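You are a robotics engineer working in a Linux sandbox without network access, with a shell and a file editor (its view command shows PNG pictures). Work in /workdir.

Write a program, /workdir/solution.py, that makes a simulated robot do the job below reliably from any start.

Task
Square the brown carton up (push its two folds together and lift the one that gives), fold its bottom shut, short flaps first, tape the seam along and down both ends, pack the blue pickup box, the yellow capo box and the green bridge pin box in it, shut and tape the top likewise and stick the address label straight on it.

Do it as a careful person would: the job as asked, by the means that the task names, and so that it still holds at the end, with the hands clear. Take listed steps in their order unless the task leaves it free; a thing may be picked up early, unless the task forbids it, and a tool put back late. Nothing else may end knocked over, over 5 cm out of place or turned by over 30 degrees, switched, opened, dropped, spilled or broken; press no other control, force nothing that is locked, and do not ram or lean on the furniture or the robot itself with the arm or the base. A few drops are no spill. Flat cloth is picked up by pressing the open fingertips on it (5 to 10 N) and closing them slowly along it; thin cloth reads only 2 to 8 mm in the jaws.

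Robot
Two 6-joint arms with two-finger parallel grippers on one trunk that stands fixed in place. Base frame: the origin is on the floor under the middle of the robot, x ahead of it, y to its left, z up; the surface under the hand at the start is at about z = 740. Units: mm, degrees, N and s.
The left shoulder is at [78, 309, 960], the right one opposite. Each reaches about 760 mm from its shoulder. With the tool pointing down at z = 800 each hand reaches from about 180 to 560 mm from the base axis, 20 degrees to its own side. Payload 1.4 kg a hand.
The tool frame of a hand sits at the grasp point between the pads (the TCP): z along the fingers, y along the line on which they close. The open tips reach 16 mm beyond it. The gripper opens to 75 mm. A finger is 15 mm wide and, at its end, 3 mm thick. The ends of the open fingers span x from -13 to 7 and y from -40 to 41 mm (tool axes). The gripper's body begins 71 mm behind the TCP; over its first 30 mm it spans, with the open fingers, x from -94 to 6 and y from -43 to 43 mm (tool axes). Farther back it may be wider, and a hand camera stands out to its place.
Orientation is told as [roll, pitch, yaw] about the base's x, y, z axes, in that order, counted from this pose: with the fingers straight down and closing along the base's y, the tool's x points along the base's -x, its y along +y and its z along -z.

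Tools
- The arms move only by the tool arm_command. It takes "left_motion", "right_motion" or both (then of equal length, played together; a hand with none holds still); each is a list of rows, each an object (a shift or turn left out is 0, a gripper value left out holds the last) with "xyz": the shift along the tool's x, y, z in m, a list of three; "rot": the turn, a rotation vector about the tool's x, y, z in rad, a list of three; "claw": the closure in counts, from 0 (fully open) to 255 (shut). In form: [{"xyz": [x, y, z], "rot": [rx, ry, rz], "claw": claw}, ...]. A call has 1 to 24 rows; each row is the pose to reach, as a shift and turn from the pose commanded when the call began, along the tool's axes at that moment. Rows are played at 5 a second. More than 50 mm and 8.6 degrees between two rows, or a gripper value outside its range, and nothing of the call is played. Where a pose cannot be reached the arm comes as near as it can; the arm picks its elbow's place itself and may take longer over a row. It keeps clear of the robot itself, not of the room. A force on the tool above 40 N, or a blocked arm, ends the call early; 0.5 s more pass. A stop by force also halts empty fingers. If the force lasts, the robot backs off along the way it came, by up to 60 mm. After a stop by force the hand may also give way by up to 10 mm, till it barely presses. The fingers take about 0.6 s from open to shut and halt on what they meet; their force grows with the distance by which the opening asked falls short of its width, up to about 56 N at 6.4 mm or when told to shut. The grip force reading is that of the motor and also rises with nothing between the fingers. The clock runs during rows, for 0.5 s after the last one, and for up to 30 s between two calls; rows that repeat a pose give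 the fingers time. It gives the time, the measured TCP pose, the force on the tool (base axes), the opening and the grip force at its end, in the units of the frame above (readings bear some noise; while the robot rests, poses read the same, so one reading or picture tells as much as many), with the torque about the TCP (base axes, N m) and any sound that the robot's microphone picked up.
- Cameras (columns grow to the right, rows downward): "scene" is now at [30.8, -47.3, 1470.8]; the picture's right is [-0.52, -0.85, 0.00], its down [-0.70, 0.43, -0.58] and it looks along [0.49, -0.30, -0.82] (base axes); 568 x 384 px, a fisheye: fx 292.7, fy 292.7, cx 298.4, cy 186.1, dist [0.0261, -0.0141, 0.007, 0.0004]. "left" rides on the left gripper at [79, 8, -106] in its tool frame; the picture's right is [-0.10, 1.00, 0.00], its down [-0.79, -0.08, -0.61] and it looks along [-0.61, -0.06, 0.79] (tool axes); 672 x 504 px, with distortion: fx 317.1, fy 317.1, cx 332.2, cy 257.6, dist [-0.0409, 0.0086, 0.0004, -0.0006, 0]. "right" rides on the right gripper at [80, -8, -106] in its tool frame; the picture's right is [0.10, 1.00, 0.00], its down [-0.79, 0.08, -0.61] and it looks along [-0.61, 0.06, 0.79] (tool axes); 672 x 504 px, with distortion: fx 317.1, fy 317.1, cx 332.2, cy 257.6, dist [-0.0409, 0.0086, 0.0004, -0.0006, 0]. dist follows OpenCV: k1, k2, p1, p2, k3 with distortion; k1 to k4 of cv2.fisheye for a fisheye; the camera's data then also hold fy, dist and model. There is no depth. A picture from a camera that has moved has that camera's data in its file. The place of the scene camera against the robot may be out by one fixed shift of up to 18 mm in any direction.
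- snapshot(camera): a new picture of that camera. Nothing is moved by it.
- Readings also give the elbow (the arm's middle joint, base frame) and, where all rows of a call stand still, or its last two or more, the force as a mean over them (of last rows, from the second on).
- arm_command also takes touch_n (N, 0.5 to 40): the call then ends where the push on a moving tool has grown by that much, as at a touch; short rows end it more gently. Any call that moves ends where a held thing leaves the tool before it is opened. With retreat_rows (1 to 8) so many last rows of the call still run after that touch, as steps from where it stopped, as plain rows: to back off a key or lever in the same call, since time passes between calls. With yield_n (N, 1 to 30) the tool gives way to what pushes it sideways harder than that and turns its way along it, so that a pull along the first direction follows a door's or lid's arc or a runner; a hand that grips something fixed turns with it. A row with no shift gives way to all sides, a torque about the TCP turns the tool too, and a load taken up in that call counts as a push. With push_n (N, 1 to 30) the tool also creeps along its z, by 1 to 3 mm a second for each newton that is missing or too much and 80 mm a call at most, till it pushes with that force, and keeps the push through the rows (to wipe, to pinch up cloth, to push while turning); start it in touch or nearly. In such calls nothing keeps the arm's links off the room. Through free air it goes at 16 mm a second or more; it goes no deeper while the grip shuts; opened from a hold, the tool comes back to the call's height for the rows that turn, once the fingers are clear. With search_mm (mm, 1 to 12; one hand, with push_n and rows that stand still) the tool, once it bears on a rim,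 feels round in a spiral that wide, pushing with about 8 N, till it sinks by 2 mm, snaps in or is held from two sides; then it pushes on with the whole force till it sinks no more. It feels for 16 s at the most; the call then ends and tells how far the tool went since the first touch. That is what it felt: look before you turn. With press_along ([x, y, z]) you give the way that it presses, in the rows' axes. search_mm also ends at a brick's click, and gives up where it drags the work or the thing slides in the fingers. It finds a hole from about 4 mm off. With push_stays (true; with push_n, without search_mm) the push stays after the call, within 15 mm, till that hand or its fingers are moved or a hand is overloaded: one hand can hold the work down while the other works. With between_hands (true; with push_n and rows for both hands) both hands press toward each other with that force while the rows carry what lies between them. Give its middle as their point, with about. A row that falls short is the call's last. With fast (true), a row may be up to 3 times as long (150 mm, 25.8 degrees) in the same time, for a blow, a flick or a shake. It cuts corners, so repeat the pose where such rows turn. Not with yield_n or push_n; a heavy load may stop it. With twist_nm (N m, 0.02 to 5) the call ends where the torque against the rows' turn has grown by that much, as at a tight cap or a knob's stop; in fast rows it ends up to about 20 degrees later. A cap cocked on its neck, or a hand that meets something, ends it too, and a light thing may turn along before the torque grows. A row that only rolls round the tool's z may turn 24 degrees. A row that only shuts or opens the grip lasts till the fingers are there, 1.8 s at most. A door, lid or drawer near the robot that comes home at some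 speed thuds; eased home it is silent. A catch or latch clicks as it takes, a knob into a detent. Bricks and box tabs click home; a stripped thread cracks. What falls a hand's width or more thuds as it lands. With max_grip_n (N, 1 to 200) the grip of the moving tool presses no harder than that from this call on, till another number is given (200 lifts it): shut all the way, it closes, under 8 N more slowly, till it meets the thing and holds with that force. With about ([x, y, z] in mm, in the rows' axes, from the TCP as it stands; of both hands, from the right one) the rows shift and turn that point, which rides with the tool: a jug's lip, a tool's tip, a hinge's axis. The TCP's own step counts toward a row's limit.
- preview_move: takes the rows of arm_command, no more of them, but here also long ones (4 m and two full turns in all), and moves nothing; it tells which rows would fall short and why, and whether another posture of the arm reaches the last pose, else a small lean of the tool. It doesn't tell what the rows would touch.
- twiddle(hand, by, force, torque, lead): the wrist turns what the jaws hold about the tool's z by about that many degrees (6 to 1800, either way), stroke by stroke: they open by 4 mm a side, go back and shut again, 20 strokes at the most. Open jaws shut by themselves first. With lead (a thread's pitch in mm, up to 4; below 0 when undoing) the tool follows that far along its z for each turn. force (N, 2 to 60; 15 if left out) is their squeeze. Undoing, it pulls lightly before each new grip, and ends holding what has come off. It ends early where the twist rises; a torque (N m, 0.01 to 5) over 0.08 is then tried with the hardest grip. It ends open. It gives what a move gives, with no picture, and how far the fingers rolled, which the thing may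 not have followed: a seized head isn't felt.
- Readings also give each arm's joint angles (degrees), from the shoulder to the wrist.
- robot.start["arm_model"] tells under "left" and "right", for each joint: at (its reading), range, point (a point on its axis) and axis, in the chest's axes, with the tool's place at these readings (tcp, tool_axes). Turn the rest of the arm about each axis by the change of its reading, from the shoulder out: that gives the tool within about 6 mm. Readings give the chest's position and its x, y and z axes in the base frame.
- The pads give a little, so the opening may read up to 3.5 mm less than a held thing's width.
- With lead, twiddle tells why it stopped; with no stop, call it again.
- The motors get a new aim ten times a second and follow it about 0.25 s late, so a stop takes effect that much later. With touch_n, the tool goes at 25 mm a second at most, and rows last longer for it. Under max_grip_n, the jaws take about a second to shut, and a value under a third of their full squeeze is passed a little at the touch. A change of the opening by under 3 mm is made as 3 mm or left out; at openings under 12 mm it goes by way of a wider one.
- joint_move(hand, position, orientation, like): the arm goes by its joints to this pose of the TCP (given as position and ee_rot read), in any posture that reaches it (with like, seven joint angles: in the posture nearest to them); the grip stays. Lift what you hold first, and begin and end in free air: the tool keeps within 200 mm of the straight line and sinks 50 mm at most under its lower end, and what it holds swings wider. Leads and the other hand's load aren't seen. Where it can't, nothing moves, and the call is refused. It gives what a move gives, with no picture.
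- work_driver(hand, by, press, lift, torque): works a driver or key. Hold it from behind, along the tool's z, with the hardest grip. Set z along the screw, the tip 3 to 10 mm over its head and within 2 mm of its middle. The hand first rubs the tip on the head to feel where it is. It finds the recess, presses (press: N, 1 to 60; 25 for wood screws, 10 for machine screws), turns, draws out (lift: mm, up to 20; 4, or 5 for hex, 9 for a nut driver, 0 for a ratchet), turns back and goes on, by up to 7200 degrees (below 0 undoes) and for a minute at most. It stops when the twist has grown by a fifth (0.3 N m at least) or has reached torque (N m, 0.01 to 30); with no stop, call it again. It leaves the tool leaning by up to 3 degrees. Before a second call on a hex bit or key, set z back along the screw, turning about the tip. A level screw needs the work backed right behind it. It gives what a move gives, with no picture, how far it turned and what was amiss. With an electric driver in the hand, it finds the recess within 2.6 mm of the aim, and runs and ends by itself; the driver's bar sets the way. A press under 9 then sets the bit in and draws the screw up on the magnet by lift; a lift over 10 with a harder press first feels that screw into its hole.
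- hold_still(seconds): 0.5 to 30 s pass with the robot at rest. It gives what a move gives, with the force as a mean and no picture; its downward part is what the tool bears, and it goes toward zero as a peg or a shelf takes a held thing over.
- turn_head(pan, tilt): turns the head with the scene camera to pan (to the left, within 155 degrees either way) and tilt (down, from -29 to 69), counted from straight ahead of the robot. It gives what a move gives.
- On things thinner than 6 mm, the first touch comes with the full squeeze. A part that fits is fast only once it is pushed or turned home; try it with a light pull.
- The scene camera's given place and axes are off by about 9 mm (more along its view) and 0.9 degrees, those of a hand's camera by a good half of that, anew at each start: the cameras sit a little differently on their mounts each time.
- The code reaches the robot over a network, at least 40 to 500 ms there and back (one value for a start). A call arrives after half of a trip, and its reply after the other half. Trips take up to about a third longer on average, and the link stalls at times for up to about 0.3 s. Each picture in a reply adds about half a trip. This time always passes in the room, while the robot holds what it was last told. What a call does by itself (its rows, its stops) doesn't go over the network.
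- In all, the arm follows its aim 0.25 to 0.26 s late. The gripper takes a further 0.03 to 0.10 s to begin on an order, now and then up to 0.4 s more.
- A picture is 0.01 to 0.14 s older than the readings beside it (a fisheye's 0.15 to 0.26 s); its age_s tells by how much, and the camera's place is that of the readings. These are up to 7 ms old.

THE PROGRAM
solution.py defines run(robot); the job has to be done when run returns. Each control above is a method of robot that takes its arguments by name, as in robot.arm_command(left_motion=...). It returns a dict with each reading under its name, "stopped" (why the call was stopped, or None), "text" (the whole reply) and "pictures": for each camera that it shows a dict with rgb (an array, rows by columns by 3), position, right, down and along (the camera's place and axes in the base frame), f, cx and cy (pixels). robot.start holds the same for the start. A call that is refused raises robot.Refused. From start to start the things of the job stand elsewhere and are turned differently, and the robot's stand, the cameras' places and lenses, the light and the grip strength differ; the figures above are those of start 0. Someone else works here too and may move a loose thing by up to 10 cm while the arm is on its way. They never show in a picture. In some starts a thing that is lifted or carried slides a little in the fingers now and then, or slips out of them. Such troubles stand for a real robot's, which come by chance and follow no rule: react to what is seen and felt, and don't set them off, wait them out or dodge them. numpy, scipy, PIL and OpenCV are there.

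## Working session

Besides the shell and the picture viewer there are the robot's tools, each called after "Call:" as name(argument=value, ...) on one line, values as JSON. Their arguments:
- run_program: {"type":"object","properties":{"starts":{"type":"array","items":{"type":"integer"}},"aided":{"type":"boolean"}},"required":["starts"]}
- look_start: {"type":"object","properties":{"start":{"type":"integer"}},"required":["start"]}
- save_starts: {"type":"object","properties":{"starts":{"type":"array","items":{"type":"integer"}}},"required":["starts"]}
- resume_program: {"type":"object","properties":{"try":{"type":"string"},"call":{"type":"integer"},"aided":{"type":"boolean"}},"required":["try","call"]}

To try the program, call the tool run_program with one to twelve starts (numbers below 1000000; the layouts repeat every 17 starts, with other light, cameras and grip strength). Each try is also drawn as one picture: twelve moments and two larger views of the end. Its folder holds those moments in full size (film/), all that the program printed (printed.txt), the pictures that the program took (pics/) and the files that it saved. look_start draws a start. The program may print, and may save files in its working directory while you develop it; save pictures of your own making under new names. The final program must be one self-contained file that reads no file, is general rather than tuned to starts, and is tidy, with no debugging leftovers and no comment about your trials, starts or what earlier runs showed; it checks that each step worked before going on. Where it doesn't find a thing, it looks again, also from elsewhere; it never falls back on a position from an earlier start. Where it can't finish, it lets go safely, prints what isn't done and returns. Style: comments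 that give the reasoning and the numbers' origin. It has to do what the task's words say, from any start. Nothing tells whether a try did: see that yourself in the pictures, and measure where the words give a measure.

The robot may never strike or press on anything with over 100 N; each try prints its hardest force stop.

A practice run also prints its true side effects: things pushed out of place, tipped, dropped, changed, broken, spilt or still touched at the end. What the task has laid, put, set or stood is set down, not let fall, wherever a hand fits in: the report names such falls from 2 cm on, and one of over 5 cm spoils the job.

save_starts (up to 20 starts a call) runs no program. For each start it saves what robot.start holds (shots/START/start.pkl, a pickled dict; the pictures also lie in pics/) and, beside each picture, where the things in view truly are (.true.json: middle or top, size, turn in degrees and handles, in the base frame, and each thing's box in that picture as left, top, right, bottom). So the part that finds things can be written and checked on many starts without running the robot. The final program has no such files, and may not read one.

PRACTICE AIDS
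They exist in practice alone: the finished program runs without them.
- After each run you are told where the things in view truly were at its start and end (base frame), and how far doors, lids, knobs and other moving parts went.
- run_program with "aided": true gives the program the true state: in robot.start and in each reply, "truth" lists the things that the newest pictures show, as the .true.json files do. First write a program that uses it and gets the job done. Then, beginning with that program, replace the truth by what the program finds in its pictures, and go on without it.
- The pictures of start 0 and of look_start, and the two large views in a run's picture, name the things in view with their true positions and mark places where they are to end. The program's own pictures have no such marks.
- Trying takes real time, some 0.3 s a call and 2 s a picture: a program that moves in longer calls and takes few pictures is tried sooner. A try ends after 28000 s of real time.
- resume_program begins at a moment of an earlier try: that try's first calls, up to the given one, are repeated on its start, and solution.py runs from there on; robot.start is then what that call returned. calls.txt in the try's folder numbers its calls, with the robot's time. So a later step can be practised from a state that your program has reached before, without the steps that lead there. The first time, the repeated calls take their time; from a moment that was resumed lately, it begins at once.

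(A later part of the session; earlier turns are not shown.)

```bash
cd /workdir && cat src/e_job.py
```

```text
# --------------------------------------------------------------------- the job

def stowed(arm):
    """A pose beside the trunk, from which the arm hides nothing of the table."""
    return Pose([90, -560 * arm.side, 950], rpy(0, 0, -120 if arm.side > 0 else 85))


def ready(arm):
    """A pose high above the arm's own side of the table."""
    return Pose([290, -420 * arm.side, 1050], rpy(0, -15, -25 * arm.side))


def leaning(toward, by, camera):
    """Tool axes with the fingers leaning from straight down, and the camera on the given side."""
    return axes(sind(by) * unit(toward) - cosd(by) * Z, np.asarray(camera, float))


def touching(spot, inward, R):
    """The pose at which the foremost edge of the shut fingertips meets a face at this spot."""
    return tip_at(spot - (abs(inward @ R[:, :2]) @ [7.5, 3]) * inward, R)


def finger_outline():
    """Points along the edges of the shut fingers' first 5 cm, in the tool frame."""
    ends, roots = np.vstack([finger_points(0, side) for side in (1, -1)]).reshape(2, 2, 4, 3).swapaxes(0, 1)
    return (ends + np.linspace(0, 0.6, 48)[:, None, None, None] * (roots - ends)).reshape(-1, 3)


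OUTLINE = finger_outline()


def against(flap, end, along, lever, R, force):
    """The pose at which the shut fingers push a flap at a place along it, with their tip this far from its crease.

    Where they lean over the flap's edge, they bear on that instead, like a wedge; the push is square
    to the faces that touch. Also gives the wedge's slope.
    """
    points = (OUTLINE - TIP * Z) @ R.T @ flap.R + [0, end * (lever - FLAP / 2), 0]
    first, less = (points[np.argmax(np.where(end * points[:, 1] < FLAP / 2 - cut, points[:, 2], -np.inf))] for cut in (0, 8))
    pose = tip_at(flap.at(along - first[0], end * (lever - FLAP / 2), -CARD / 2 - first[2]), R)
    slope = (first[2] - less[2]) / 8
    return pose.pushing(force * flap.R @ [0, -end * slope, 1], flap.at(along, first[1])), slope


def pushed_to(upright, end, pose):
    """The angle to which fingers at this pose have pushed a flap, given as it stood upright."""
    points = (pose.p + OUTLINE @ pose.R.T - upright.at(y=-end * FLAP / 2)) @ upright.R
    up, inward = end * points[:, 1], points[:, 2]
    radius = np.hypot(up, inward)
    return np.max(np.where(radius < FLAP, wrap(atan2d(inward, up) - 60) + 60 + atan2d(CARD / 2, radius), -90))


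def pinching(arm, flap, end, slant, along, depth, back=0):
    """The pose at which a hand holds a long flap: coming from its own side, slanted to the flap's edge."""
    inward, u = -end * flap.R[:, 1], flap.R[:, 0] * arm.side * np.sign(flap.R[1, 0])
    return Pose(flap.p - (along + 10 * back) * u + (depth - FLAP / 2 - back * (depth + 22)) * inward,
                axes(cosd(slant) * u + sind(slant) * inward, cosd(slant) * inward - sind(slant) * u))


class Job:
    def __init__(self, robot):
        self.body = Body(robot)
        self.left, self.right = self.body.arms
        self.carton = None
        self.things = {}        # name: blocks of what else stands on the table
        self.load = {self.left: None, self.right: None}

    def other(self, arm):
        return self.left if arm is self.right else self.right

    def shape(self, arm, width=None):
        return Shape(arm, arm.width if width is None else width, self.load[arm])

    def around(self, carton=None, without=(), other=None):
        """The obstacles: the things, the carton (as it is, or as given) and maybe another arm."""
        blocks = [b for name, some in self.things.items() if name not in without for b in some]
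        return Obstacles(blocks + (carton or self.carton).blocks(without), other)

    def travel(self, goals, widths=None, exact=True):
        """Takes arms by free ways to their goals, one after the other."""
        for arm, goal in goals.items():
            other = self.other(arm)
            shape = self.shape(arm, max((widths or {}).get(arm, 0), arm.width))
            if arm is next(iter(goals)) and len(goals) > 1 and Obstacles([], (self.shape(other), other.goal)).spare(shape, goal) < -3:
                self.travel({other: ready(other)}, exact=False)
            arm.trim = np.zeros(6)
            rows = route(shape, self.around(other=(self.shape(other), other.goal)), arm.goal, goal)
            if not self.body.play({arm: rows + rows[-1:]}, widths):
                raise Trouble(f"the {arm.name} arm met something on its way")
        if exact:
            self.body.settle(*goals)

    # ---------------------------------------------------------------- squaring

    def square_up(self, shift=85.0):
        body, left, right, flat = self.body, self.left, self.right, self.carton
        u = flat.R[:, 0]

        def at(angle):
            """The carton on its way up; it is pushed to the right to make room for the left hand."""
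            return Carton(flat.p + u * shift * np.clip((angle - 88) / 4, 0, 1), flat.R, angle)

        def hold(angle, force, y, roll, R):
            # The left fingers lean toward the carton, so that only their lowest edge meets the fold:
            # on the upper layer, a push would hold the carton shut.
            late, raised = np.clip((angle - 88) / 4, 0, 1), np.clip((angle - 65) / 20, 0, 1)
            tip = at(angle).at(-LONG / 2 - 4 - 2 * raised, y, 3 - CARD + 18 * raised)
            return tip_at(tip, R @ rpy(-roll - late * (57 - roll), 0, 0)).pushing(force * u - np.clip((60 - angle) / 3, 0, 7) * Z, tip)

        def lead(angle, force, y, R):
            # The fold lies against the side of the right fingers, 18 mm up, where they are 10 mm from
            # their middle; from 110 degrees on, their tip bears on the wall.
            depth = np.clip(angle / 5, 4, 18)
            out = CARD + 3 + depth * max(0.385, -cosd(angle) / sind(angle))
            tip = at(angle).at(LONG / 2 + WIDE * cosd(angle) + out, y, WIDE * sind(angle) - depth)
            along = unit(at(angle).at(-LONG / 2, y) - tip) - np.clip((angle - 100) / 50, 0, 1) * Z
            return tip_at(tip, R).pushing(force * unit(along), tip)

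        near = {a: self.around(at(a)) for a in (2, 46, 88, 92, 135)}
        options = []
        for y, roll, pitch, yaw in itertools.product((0, -25, 25, -42, 42), (43, 37, 31), (0, 10, 20), (0, 12, -12)):
            way = (y, roll, flat.R @ rot_z(90 + yaw) @ rot_y(-pitch))
            stations = [(hold(2, 0, *way).shifted(-8 * u + 30 * Z), near[2]), (hold(2, 30, *way), near[88]),
                        (hold(92, 6, *way), near[92])]
            options.append((abs(y) / 300 + pitch / 100 + abs(yaw) / 100 + (43 - roll) / 40,
                            self.shape(left, 0), stations, way))
        by_left = best_of(options, "hold the left fold")
        options = []
        for pitch, yaw in itertools.product((0, 15, 28, -12), (0, 15, -15)):
            way = (by_left[0], flat.R @ rot_z(90 + yaw) @ rpy(0, -pitch, 0))
            stations = [(lead(a, f, *way), near[a]) for a, f in ((2, 30), (46, 10), (88, 5), (92, 5), (135, 8))]
            options.append((abs(pitch) / 100 + abs(yaw) / 100, self.shape(right, 0), stations, way))
        by_right = best_of(options, "lead the right fold")

        def push(*steps, speed=40):
            body.play({left: [hold(a, f * (0.7 if a > 40 else 1), *by_left) for a, f in steps],
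                       right: [lead(a, f, *by_right) for a, f in steps]})

        def ramp(a, b, n):
            return np.linspace(a, b, n + 1)[1:]

        foot, fold = hold(2, 0, *by_left).pushing(7 * Z), lead(2, 0, *by_right)
        foot = Pose(foot.p, foot.R)
        self.travel({left: foot.shifted(-9 * u + 30 * Z), right: fold.shifted(10 * u + 30 * Z)}, {left: 0, right: 0}, False)
        body.move({left: foot.shifted(-8 * u + 3 * Z), right: fold.shifted(10 * u + 2 * Z)}, speed=30)
        body.settle(left, right, within=2)
        body.move({left: foot.shifted(-2 * Z).pushing(2 * u), right: lead(2, 2, *by_right)}, speed=15)
        def span():
            return np.linalg.norm(np.subtract(*(arm.pose.p + TIP * arm.pose.R[:, 2] for arm in body.arms)))

        push(*ramp((2, 2), (2, 10), 4), *ramp((2, 10), (11, 13), 5), (11, 13), (11, 13))
        flat_span = span()
        for force in (28, 33, 36):
            push(*ramp((11, 13), (13, force), 7), (13, force), (13, force), *ramp((13, force), (24, 18), 4),
                 *ramp((24, 18), (36, 13), 5), (36, 13))
            DEV.note(force, round(span() - flat_span, 1)); self.check('f')  #dev
            if span() < flat_span - 11:     # open to 36 degrees, the folds are 17 mm nearer
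                break
            push(*ramp((36, 13), (11, 13), 9))
        else:
            raise Trouble("the carton does not open")
        push(*ramp((36, 13), (54, 6), 6), *ramp((54, 6), (88, 3), 12), *ramp((88, 3), (92, 3), 9))
        self.check('90')  #dev
        push(*ramp((92, 3), (120, 4), 10))
        self.check('120')  #dev
        push(*ramp((120, 4), (137, 6), 7))
        self.check('137')  #dev
        push(*ramp((137, 6), (137, 10), 4))
        self.check('137+')  #dev
        push(*ramp((137, 10), (132, 3), 4), *ramp((132, 3), (92, 0), 10))
        body.move({left: left.goal.shifted(-25 * u + 15 * Z), right: right.goal.shifted(40 * u + 10 * Z)}, speed=60)
        self.check('released')  #dev
        self.carton = at(92).folded(85)

    # ---------------------------------------------------------------- turning

    def slide(self, goal):
        """Moves the lying carton over the table between the fingertips, low down, where they don't skew it."""
        body, first = self.body, self.carton
        way, sense = first.way_to(goal, 12), np.sign(turn_of(goal.R @ first.R.T)[2])
        near = [(carton, self.around(carton)) for carton in way[::4]]

        def press(arm, carton, gap, lean, aside, follow):
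            wall = carton.wall(arm.name)
            spot = wall.at(x=np.sign(wall.R[2, 0]) * (32 - WIDE / 2), z=-CARD / 2) + 32 * sense * arm.side * np.cross(Z, carton.R[:, 0])
            u = rot_z(aside) @ (follow * carton.R[:, 0] + (1 - follow) * way[6].R[:, 0])
            return touching(spot, wall.R[:, 2], leaning(-arm.side * u, lean, np.cross(u, Z))).shifted(-gap * wall.R[:, 2])

        hows = {}
        for arm in body.arms:
            shape = self.shape(arm, 0)
            hows[arm] = best_of([(abs(how[0] - 32) / 60 + abs(how[1]) / 100 + (1 - how[2]) / 10, shape,
                                  [(press(arm, carton, 0, *how), around) for carton, around in near] +
                                  [(press(arm, carton, 15, *how), around) for carton, around in (near[0], near[-1])], how)
                                 for how in itertools.product((26, 32, 40, 50), (0, 15, -15, 30, -30), (1, 0.5, 0))], "slide the carton")
        self.travel({arm: press(arm, first, 15, *how) for arm, how in hows.items()}, dict.fromkeys(hows, 0))
        body.move({arm: press(arm, first, -5, *how) for arm, how in hows.items()}, speed=30)
        self.check('held')  #dev
        body.play({arm: [press(arm, carton, -5, *how).pushing(1.5 * carton.wall(arm.name).R[:, 2]) for carton in way + way[-1:]]
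                   for arm, how in hows.items()})
        body.move({arm: press(arm, goal, 15, *how) for arm, how in hows.items()}, speed=40)
        self.check('slid'); say('   plan', goal)  #dev
        self.carton = goal

    def stand_up(self, goal, ahead=25):
        """Takes the lying carton by the upper flap of its near end, and rolls it onto the goal.

        The flap's crease would not bear the carton, so its far edge stays on the table all the way.
        """
        body, arm, end, first = self.body, self.left, goal.upper_end, self.carton
        key = ("back" if first.R[2, 2] > 0 else "front", end)
        way = first.way_to(goal, 24)
        bends = np.interp(range(25), (0, 16, 24), (ahead, ahead, 0))
        near = [(carton, bend, self.around(carton, without=[key])) for carton, bend in zip(way[::4], bends[::4])]

        def grasp(carton, bend, back, slant, along, depth):
            flap, u = carton.flap(*key, -bend), carton.R[:, 0]
            inward = -end * flap.R[:, 1]
            return Pose(flap.p + along * u + (depth - FLAP / 2 - back * (depth + 22)) * inward - back * 10 * u,
                        axes(cosd(slant) * u + sind(slant) * inward, inward))

        def entry(back, *how):
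            return Pose(grasp(first, 0, back, *how).p, grasp(first, ahead, back, *how).R)

        shape = self.shape(arm, 30)
        how = best_of([(abs(how[1] + 20) / 150 + (18 - how[2]) / 30 + abs(how[0] - 30) / 60, shape,
                        [(entry(1, *how), near[0][2]), (entry(0, *how), near[0][2]), (grasp(goal, 0, 1, *how), near[-1][2])] +
                        [(grasp(carton, bend, 0, *how), around) for carton, bend, around in near], how)
                       for how in itertools.product((22, 30, 40, 50), (0, -20, -40), (18, 12))], "hold a flap")
        self.travel({arm: entry(1, *how)}, {arm: 40})
        body.move({arm: entry(0, *how)}, speed=50)
        self.check('in')  #dev
        body.move({arm: grasp(first, ahead, 0, *how)}, speed=30, widths={arm: 0})
        body.grip({arm: 0})
        self.check('gripped')  #dev
        DEV.note('width', arm.width)  #dev
        for k in range(1, 25, 4):
            body.play({arm: [grasp(carton, bend, 0, *how).pushing(Z) for carton, bend in zip(way[k:k + 4], bends[k:])]})
            self.check('turn'); say('   plan', way[k + 3]); DEV.note('       ', arm.pose.p - arm.goal.p, turn_of(arm.pose.R @ arm.goal.R.T))  #dev
        body.move({arm: grasp(goal, 0, 0, *how)})
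        body.grip({arm: 24})
        body.move({arm: grasp(goal, 0, 1, *how)}, speed=60)
        self.check('let go')  #dev
        self.carton = goal

    # ---------------------------------------------------------------- folding

    def hold_flap(self, arm, goal, alongs, other=None):
        """Takes the upright near flap in the jaws, so that the hand also has room with the carton at the goal.

        Returns the hand's pose as a function of the carton and of how far (0 to 1) it has backed off.
        """
        key, shape = (goal.near_side, goal.upper_end), self.shape(arm, 30)
        places = [(self.carton, self.around(without=[key])), (goal, self.around(goal, [key], other))]
        how = best_of([(abs(how[0] - 45) / 100 + abs(alongs[0] - how[1]) / 60, shape,
                        [(pinching(arm, carton.flap(*key), key[1], *how, back), around)
                         for carton, around in places for back in (0, 1)], how)
                       for how in itertools.product((22, 30, 38, 45, 55, 65, 78, 90), alongs, (18,))], "hold a flap")

        def grasp(carton, back=0):
            return pinching(arm, carton.flap(*key), key[1], *how, back)

        self.travel({arm: grasp(self.carton, 1)}, {arm: 34})
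        self.body.move({arm: grasp(self.carton)}, speed=60)
        self.body.grip({arm: 0})
        return grasp

    def fold_short(self, arm):
        """Folds the short flap on this arm's side, while the other hand holds the near long flap."""
        body, carton, other = self.body, self.carton, self.other(arm)
        end, inward, holding, held = carton.upper_end, -arm.side * carton.R[:, 0], other.goal, carton.near_side
        near = -carton.wall(held).R[:, 2]

        def bent(angle):
            return carton.folded(np.interp(angle, (0, 25), (carton.square, 89)), held).bent({(arm.name, end): angle})

        def on_flap(angle, force, lean, pitch, spin):
            flap, late = bent(angle).flap(arm.name, end), np.interp(angle, (55, 100), (0, 1))
            lean = np.interp(angle, (100, 140), (lean, 0.7 * lean))
            R = axes(np.tan(np.radians([lean, pitch])) @ [inward, -near] - Z, near) @ rot_z(-late * spin * arm.side)
            beside = max(11 + np.tan(np.radians(pitch)) * (FLAP + 4 - 62 * cosd(angle)),
                         np.interp(angle + 12 * arm.side, (45, 100, 120, 150), (0, 90, 90, 65)))
            spot = flap.at(x=np.sign(flap.R[:, 0] @ near) * (WIDE / 2 - beside), y=end * (62 - FLAP / 2), z=-CARD / 2)
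            return touching(spot, flap.R[:, 2], R).pushing(force * flap.R[:, 2], spot)

        shape = self.shape(arm, 0)
        around = {a: self.around(bent(max(a, 0)), other=(self.shape(other), holding)) for a in (-18, 15, 45, 70, 90, 115, 130, 147)}
        how = best_of([(abs(how[0] - 15) / 60 + how[1] / 30 + abs(how[2] - 90) / 200, shape,
                        [(on_flap(a, 5 * (a > 0), *how), room) for a, room in around.items()], how)
                       for how in itertools.product((5, 15, 25, 30, 35), (0, 4, 8, 12, 18, 24), (90, 70, 110))], "fold a short flap")

        def push(poses):
            body.play({arm: poses, other: [holding.pushing(-pose.force * [1, 1, 0], pose.p) for pose in poses]})

        def note(what):  #dev
            self.check(what); f = self.seen.flap(arm.name, end); tip = arm.pose.p + 16 * arm.pose.R[:, 2]  #dev
            DEV.note('      ', *[(a.pose.p - a.goal.p) for a in body.arms], 'F', arm.force_at(tip) @ f.R, 'tip', (tip - f.p) @ f.R)  #dev
        self.travel({arm: on_flap(-18, 0, *how)}, {arm: 0})
        push([on_flap(a, np.interp(a, (0, 35), (1, 5.5)), *how) for a in np.arange(-14, 47, 5)])
        note('46')  #dev
        push([on_flap(a, 5, *how) for a in np.arange(50, 99, 4)])
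        note('98')  #dev
        push([on_flap(102, 5, *how).pushing(n * carton.R[:, 0] * np.sign(near @ np.cross(Z, carton.R[:, 0]))) for n in (1, 2, 2, 0, -2, -2, 0, 2, 2, 1)])
        note('wiggled')  #dev
        push([on_flap(a, 5, *how) for a in (*range(105, 150, 5), 148, 148)])
        note('148')  #dev
        push([on_flap(a, np.interp(a, (80, 145), (0, 4)), *how) for a in range(140, 60, -10)])
        body.move({arm: arm.goal.shifted(30 * Z)})
        self.check('released')  #dev
        self.carton = bent(85)

    def crease(self, side):
        """Squeezes a folded short flap against its wall, so that it stays down by itself.

        A crease keeps about half of its greatest bend. The jaws stand astride the wall, so the carton
        feels no push.
        """
        body, arm, carton, end = self.body, self.right, self.carton, self.carton.upper_end
        wall, key = carton.wall(side), (side, end)
        far = wall.R[:, 0] * np.sign(wall.R[0, 0])
        hinge = carton.flap(*key, 0).at(y=-end * FLAP / 2)

        def astride(depth, gap, width, lean, across):
            tip = hinge + across * far - depth * Z + (width / 2 - CARD / 2 - gap) * wall.R[:, 2]
            return tip_at(tip, leaning(far, lean, -far))

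        shape, around = self.shape(arm, 52), self.around(without=[key])
        how = best_of([(how[0] / 100 + abs(how[1]) / 200, shape,
                        [(astride(depth, 5, 52, *how), around) for depth in (-50, 30)] + [(astride(30, 0, 10, *how), around)], how)
                       for how in itertools.product((0, 8, 16, 24), range(-30, 31, 10))], "crease a flap")
        self.travel({arm: astride(-50, 6, 52, *how)}, {arm: 52})
        body.move({arm: [astride(depth, 6, 52, *how).pushing(-force * Z) for depth, force in ((-25, 0), (0, 7), (15, 7), (30, 6))]}, speed=35)
        def note(what):  #dev
            self.check(what); tip = arm.pose.p + 16 * arm.pose.R[:, 2]  #dev
            DEV.note('      ', arm.pose.p - arm.goal.p, 'F', arm.force_at(tip), 'tip', (tip - self.seen.flap(*key, 0).at(y=-end * FLAP / 2)) @ wall.R, arm.width)  #dev
        note('down')  #dev
        for width, force in ((36, 4), (14, 3)):
            body.move({arm: astride(30, 0, width, *how).pushing(-force * Z)}, speed=20, widths={arm: width})
            note('pinch')  #dev
        body.move({arm: astride(30, 6, 52, *how).pushing(-2 * Z)}, speed=40, widths={arm: 52})
        body.move({arm: astride(-40, 6, 52, *how)}, speed=60)
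        note('creased')  #dev
        self.carton = carton.bent({key: 88})

    def fold_long(self, side, goal):
        """Takes a long flap by its left corner, slides the carton to the goal and rolls the flap down.

        The crease yields at 0.5 N m, which would tip the carton over. Pressed down with 8 N, 6 cm
        inside the wall, the carton stands firm, and the table takes all of the load.
        """
        body, arm, first, end = self.body, self.left, self.carton, self.carton.upper_end
        key, upright = (side, end), first.flaps[side, end]

        def grasp(carton, angle, force, back, slant):
            pose, wall = pinching(arm, carton.flap(*key, angle), end, slant, LONG / 2 - 14 + 42 * back, 12), carton.wall(side)
            return pose.pushing(-force * Z, pose.p + (64 - (pose.p - wall.p) @ wall.R[:, 2]) * wall.R[:, 2])

        shape, before, after = self.shape(arm, 30), self.around(without=[key]), self.around(goal, [key])
        slant = best_of([(abs(slant - 22) / 50, shape,
                          [(grasp(first, upright, 0, back, slant), before) for back in (0, 1)] +
                          [(grasp(goal, *step, slant), after) for step in ((35, 8, 0), (55, 8, 0), (50, 0, 1))],
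                          slant) for slant in (22, 15, 8, 30)], "hold a long flap")
        self.travel({arm: grasp(first, upright, 0, 1, slant)}, {arm: 34})
        body.move({arm: grasp(first, upright, 0, 0, slant)}, speed=50)
        body.grip({arm: 0})
        self.check(f'gripped {arm.width}')  #dev
        body.move({arm: [grasp(carton, upright, 0, 0, slant) for carton in first.way_to(goal, 4)]}, speed=40, spin=15)
        self.check(f'moved'); say('   plan', goal)  #dev
        for angles in (range(5, 46, 5), (*range(50, 86, 5), 88, 88, 88)):
            body.play({arm: [grasp(goal, a, min(8, 1 + a / 4), 0, slant) for a in angles]})
            self.check(f'roll {angles[-1]} {arm.width}'); DEV.note('       ', arm.pose.p - arm.goal.p, turn_of(arm.pose.R @ arm.goal.R.T))  #dev
        body.play({arm: [grasp(goal, a, max(0, a - 54) / 4, 0, slant) for a in (*range(80, 54, -5), 52, 52)]})
        body.grip({arm: 30})
        body.move({arm: grasp(goal, 50, 0, 1, slant)}, speed=60)
        self.check('released')  #dev
        self.carton = goal.bent({key: 45})

    # ---------------------------------------------------------------- taping

    def take_gun(self):
        """Takes the gun by its handle. Where the wrist can't turn far enough, the jaws turn the gun."""
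        body, arm, gun = self.body, self.right, self.gun
        self.held = gun_in_tool(SLANT)

        def grasp(turned, up):
            return Pose(gun.p + gun.R @ HANDLE + up * Z, rot_z(turned) @ gun.R @ self.held.R.T)

        turned = next((a for a in range(0, 30, 2) if min(arm.room(grasp(a, up)) for up in (0, 70)) > 3), None)
        DEV.note('dry', 'turned', turned)  #dev
        self.travel({arm: grasp(turned, 70)}, {arm: 60})
        body.move({arm: grasp(turned, 0)}, speed=50)
        body.grip({arm: 0})
        body.grip({arm: 0})
        del self.things["red tape gun"]
        self.load[arm] = np.column_stack([self.held.p + GUN_BALLS[:, :3] @ self.held.R.T, GUN_BALLS[:, 3]])
        R = rot_z(turned) @ gun.R
        body.move({arm: [wielding(self.held, grasp(turned, up).p - R @ HANDLE, R) for up in (0, 80)]}, speed=60)

    def fingertips(self, s, w, above, force, lean, heading, roll):
        """The left hand's pose with its fingertips on the shut face, s mm along the seam and w mm behind it."""
        way = self.carton.way
        toward, tip = -rot_z(heading) @ way, self.carton.middle + s * way + w * np.cross(way, Z) + (FACE + above) * Z
        return touching(tip, -Z, leaning(toward, lean, -toward) @ rot_z(roll)).pushing(-force * Z, tip)

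    def hold_shut(self):
        """Presses both long flaps down with the left hand, a fingertip on each; the jaws close as they sink."""
        body, arm, carton = self.body, self.left, self.carton
        shut = carton.bent({(side, carton.upper_end): 90 for side in carton.SIDES})
        shape, around = self.shape(arm, OPEN), self.around(shut)
        lean = best_of([(lean / 100, shape, [(self.fingertips(60, 0, *step, lean, 0, 0), around) for step in ((70, 0), (0, 14))], lean)
                        for lean in (42, 46, 52, 60)], "hold the flaps shut")
        self.travel({arm: self.fingertips(60, 0, 70, 0, lean, 0, 0)}, {arm: OPEN})
        for above, force, width in ((42, 0, OPEN), (25, 5, 62), (13, 8, 44), (3, 12, 28), (0, 14, 18)):
            body.move({arm: self.fingertips(60, 0, above, force, lean, 0, 0)}, speed=30, widths={arm: width})
        self.check(f'shut'); DEV.note('      ', arm.pose.p - arm.goal.p, arm.force_at(arm.pose.p + 16 * arm.pose.R[:, 2]), arm.width)  #dev
        self.carton = shut

    def rolling(self, s, lean, force, gap=0.0):
        roller, press = on_seam(self.carton, s)
        return wielding(self.held, roller - gap * press, gun_axes(self.carton.way, lean)).pushing(force * press, roller)

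    def tape(self):
        """Lays one strip: up the right end, along the seam and down the left end.

        The tape sticks under 4 N or more. On an edge that push would throw the soft arm off its way,
        so the roller goes round the edges just clear of them.
        """
        body, left, right = self.body, self.left, self.right
        top, wall, foot = LONG / 2 + CARD - 6, LONG / 2 + CARD + np.pi / 2 * ROLLER + 6, LONG / 2 + CARD + np.pi / 2 * ROLLER + LEG

        def roll(*steps, speed=30):
            rows = right.line([self.rolling(*step) for step in steps], speed)
            body.play({right: rows, left: [hold.pushing(-0.6 * row.force * [1, 1, 0]) for row in rows]} if hold.force.any() else {right: rows})
            self.check(f'roll {steps[-1]}'); p = right.pose.p + right.pose.R @ self.held.p; g = right.goal.p + right.goal.R @ self.held.p  #dev
            DEV.note('      roller', (p - self.seen.middle) @ self.seen.R, 'err', (p - g) @ self.seen.R, 'F', (right.force_at(p) - GUN_WEIGHT * Z) @ self.seen.R, 'w', right.width, left.pose.p - left.goal.p)  #dev

        def round_edge(first, last, leans):
            roll((first, leans[0], 0, 0), *[(s, lean, 0, 4) for s, lean in zip(np.linspace(first, last, 5), np.linspace(*leans, 5))])
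            body.settle(right)

        def let_go():
            body.move({left: [Pose(left.pose.p, left.goal.R), Pose(left.pose.p + 45 * unit(Z - left.goal.R[:, 2]), left.goal.R)]}, speed=60)

        self.travel({right: self.rolling(-foot, -5, 0, 50)}, exact=False)
        self.hold_shut()
        hold = left.goal
        body.move({right: self.rolling(-foot, -5, 0, 8)}, speed=60)
        body.settle(right)
        roll((-foot, -5, 0), (-foot, -5, 6), speed=15)
        roll((-wall, -5, 6))
        round_edge(-wall, -top, (-5, 0))
        roll((-top, 0, 0), (-top, 0, 7), speed=15)
        roll((0, 5, 7))
        body.look('left')  #dev
        # Half of the strip holds the flaps. The left hand makes room, and comes back behind the gun.
        let_go()
        last_leg = [self.rolling(s, 49, force) for s, force in ((top, 0), (wall, 6), (foot, 6))]
        shape, around = self.shape(left, 0), self.around(other=(self.shape(right), self.rolling(0, 5, 7), self.rolling(top, 5, 7), *last_leg))
        behind = self.around(other=(self.shape(right), *last_leg))
        how = best_of([(abs(how[0] - 50) / 300 + how[1] / 200 + how[2] / 100 + abs(how[3] + 30) / 300 + abs(how[4]) / 600, shape,
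                        [(self.fingertips(*how[:2], above, force, *how[2:]), behind) for above, force in ((0, 13), (30, 0))], how)
                       for how in itertools.product((50, 85, 15), (32, 45, 58), (46, 54, 62, 75), range(-70, -9, 15), range(-90, 46, 45))],
                      "steady the carton")
        self.travel({left: Pose([330, 380, 1080], rpy(0, -30, 10))}, {left: 0}, exact=False)
        hold = left.goal
        roll((top, 35, 7))
        roll((top, 35, 2), (top, 49, 1))
        self.travel({left: self.fingertips(*how[:2], 30, 0, *how[2:])})
        body.move({left: [self.fingertips(*how[:2], 0, force, *how[2:]) for force in (0, 13)]}, speed=25)
        hold = left.goal
        round_edge(top, wall, (49, 49))
        roll((wall, 49, 0), (wall, 49, 6), speed=15)
        roll((foot, 49, 6))
        roll((foot, 49, 0), (foot, 49, 0, 8))
        let_go()
        self.travel({left: Pose([330, 380, 1080], rpy(0, -30, 10))}, exact=False)
        # Drawn 8 cm from where it sticks, the tape parts at the blade.
        body.move({right: [self.rolling(foot, *step).shifted(up * Z) for *step, up in ((40, 0, 22, 10), (20, 0, 40, 100))]}, speed=60)

    def check(self, what):  #dev
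        self.seen = true_carton(self, getattr(self, 'seen', self.carton)); say(what, self.seen)  #dev
```

Call:
resume_program(try="066_start11", call=161, aided=true)

```text
start 11: the program ran to its end; ended at 448 s after 114 calls; force stops 0; side effects: order gun is still touched; picture: runs/076_start11/film.png
truly, at the start (base frame, mm): brown carton middle [386.0, -157.0, 742.0], turned -86.0 degrees; blue pickup box middle [261.0, 81.0, 758.0], turned 111.0 degrees; brown carton inside top [342.0, -160.0, 818.0], turned -86.0 degrees; yellow capo box middle [411.0, 72.0, 754.0], turned 136.0 degrees; green bridge pin box middle [453.0, 190.0, 753.0], turned 128.0 degrees; address label middle [584.0, 97.0, 815.0], turned -85.0 degrees; knurled brass nut middle [256.0, 400.0, 756.0], turned -90.0 degrees; chrome dome knob middle [310.0, 410.0, 749.0], turned -90.0 degrees; knurled brass nut middle [256.0, 350.0, 756.0], turned -90.0 degrees; new potentiometer middle [363.0, 417.0, 758.0], turned -90.0 degrees; chrome dome knob middle [310.0, 350.0, 749.0], turned -90.0 degrees; nut rail middle [256.0, 350.0, 747.0], turned -90.0 degrees; brown carton left bottom flap middle [299.0, -128.0, 748.0], turned to 0.0 degrees (shut 90.0, open 0.0); brown carton front bottom flap middle [298.0, -163.0, 742.0], turned to 0.0 degrees (shut 90.0, open 0.0); new potentiometer middle [363.0, 349.0, 758.0], turned -90.0 degrees; knurled brass nut middle [256.0, 300.0, 756.0], turned -90.0 degrees
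truly, at the end (base frame, mm): brown carton middle [390.0, -324.0, 853.0], turned -25.0 degrees; blue pickup box middle [261.0, 81.0, 758.0], turned 111.0 degrees; yellow capo box middle [411.0, 72.0, 754.0], turned 136.0 degrees; green bridge pin box middle [453.0, 190.0, 753.0], turned 128.0 degrees; address label middle [584.0, 97.0, 815.0], turned -85.0 degrees; red tape gun middle [377.0, -445.0, 988.0], turned -79.0 degrees; brown carton left bottom flap middle [437.0, -394.0, 927.0], turned to 94.7 degrees (shut 90.0, open 0.0); brown carton left wall middle [456.0, -354.0, 965.0], turned to 87.4 degrees (shut 90.0, open 0.0); brown carton front bottom flap middle [404.0, -385.0, 855.0], turned to 90.4 degrees (shut 90.0, open 0.0); brown carton left top flap middle [492.0, -277.0, 965.0], turned to 1.0 degrees (shut 90.0, open 0.0); brown carton back wall middle [530.0, -388.0, 854.0], turned to 92.6 degrees (shut 90.0, open 0.0); brown carton front top flap middle [428.0, -243.0, 853.0], turned to 0.1 degrees (shut 90.0, open 0.0); brown carton back top flap middle [566.0, -308.0, 854.0], turned to 1.5 degrees (shut 90.0, open 0.0); brown carton right top flap middle [500.0, -281.0, 742.0], turned to 0.9 degrees (shut 90.0, open 0.0); treble side tuner middle [355.0, -700.0, 766.0], turned -90.0 degrees; bass side tuner middle [281.0, -700.0, 766.0], turned -90.0 degrees
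truly, parts that move: brown carton left bottom flap turns from 90 (shut) to 0 (open) degrees: 0 at the start, 0 to 99.6 on the way, 94.7 at the end; brown carton front bottom flap turns from 90 (shut) to 0 (open) degrees: 0 at the start, -1.5 to 90.5 on the way, 90.4 at the end; brown carton left wall turns from 90 (shut) to 0 (open) degrees: 87.4 at the start, 87.4 to 90.2 on the way, 87.4 at the end; brown carton back bottom flap turns from 90 (shut) to 0 (open) degrees: -5.8 at the start, -5.8 to 90.5 on the way, 90.4 at the end; brown carton back wall turns from 90 (shut) to 0 (open) degrees: 92.6 at the start, 90 to 92.6 on the way, 92.6 at the end; brown carton right bottom flap turns from 90 (shut) to 0 (open) degrees: 96.3 at the start, 95.9 to 96.3 on the way, 95.9 at the end; brown carton left top flap turns from 90 (shut) to 0 (open) degrees: 1.1 at the start, 1 to 1.1 on the way, 1 at the end; brown carton front top flap turns from 90 (shut) to 0 (open) degrees: 1 at the start, -0.1 to 2.1 on the way, 0.1 at the end
```

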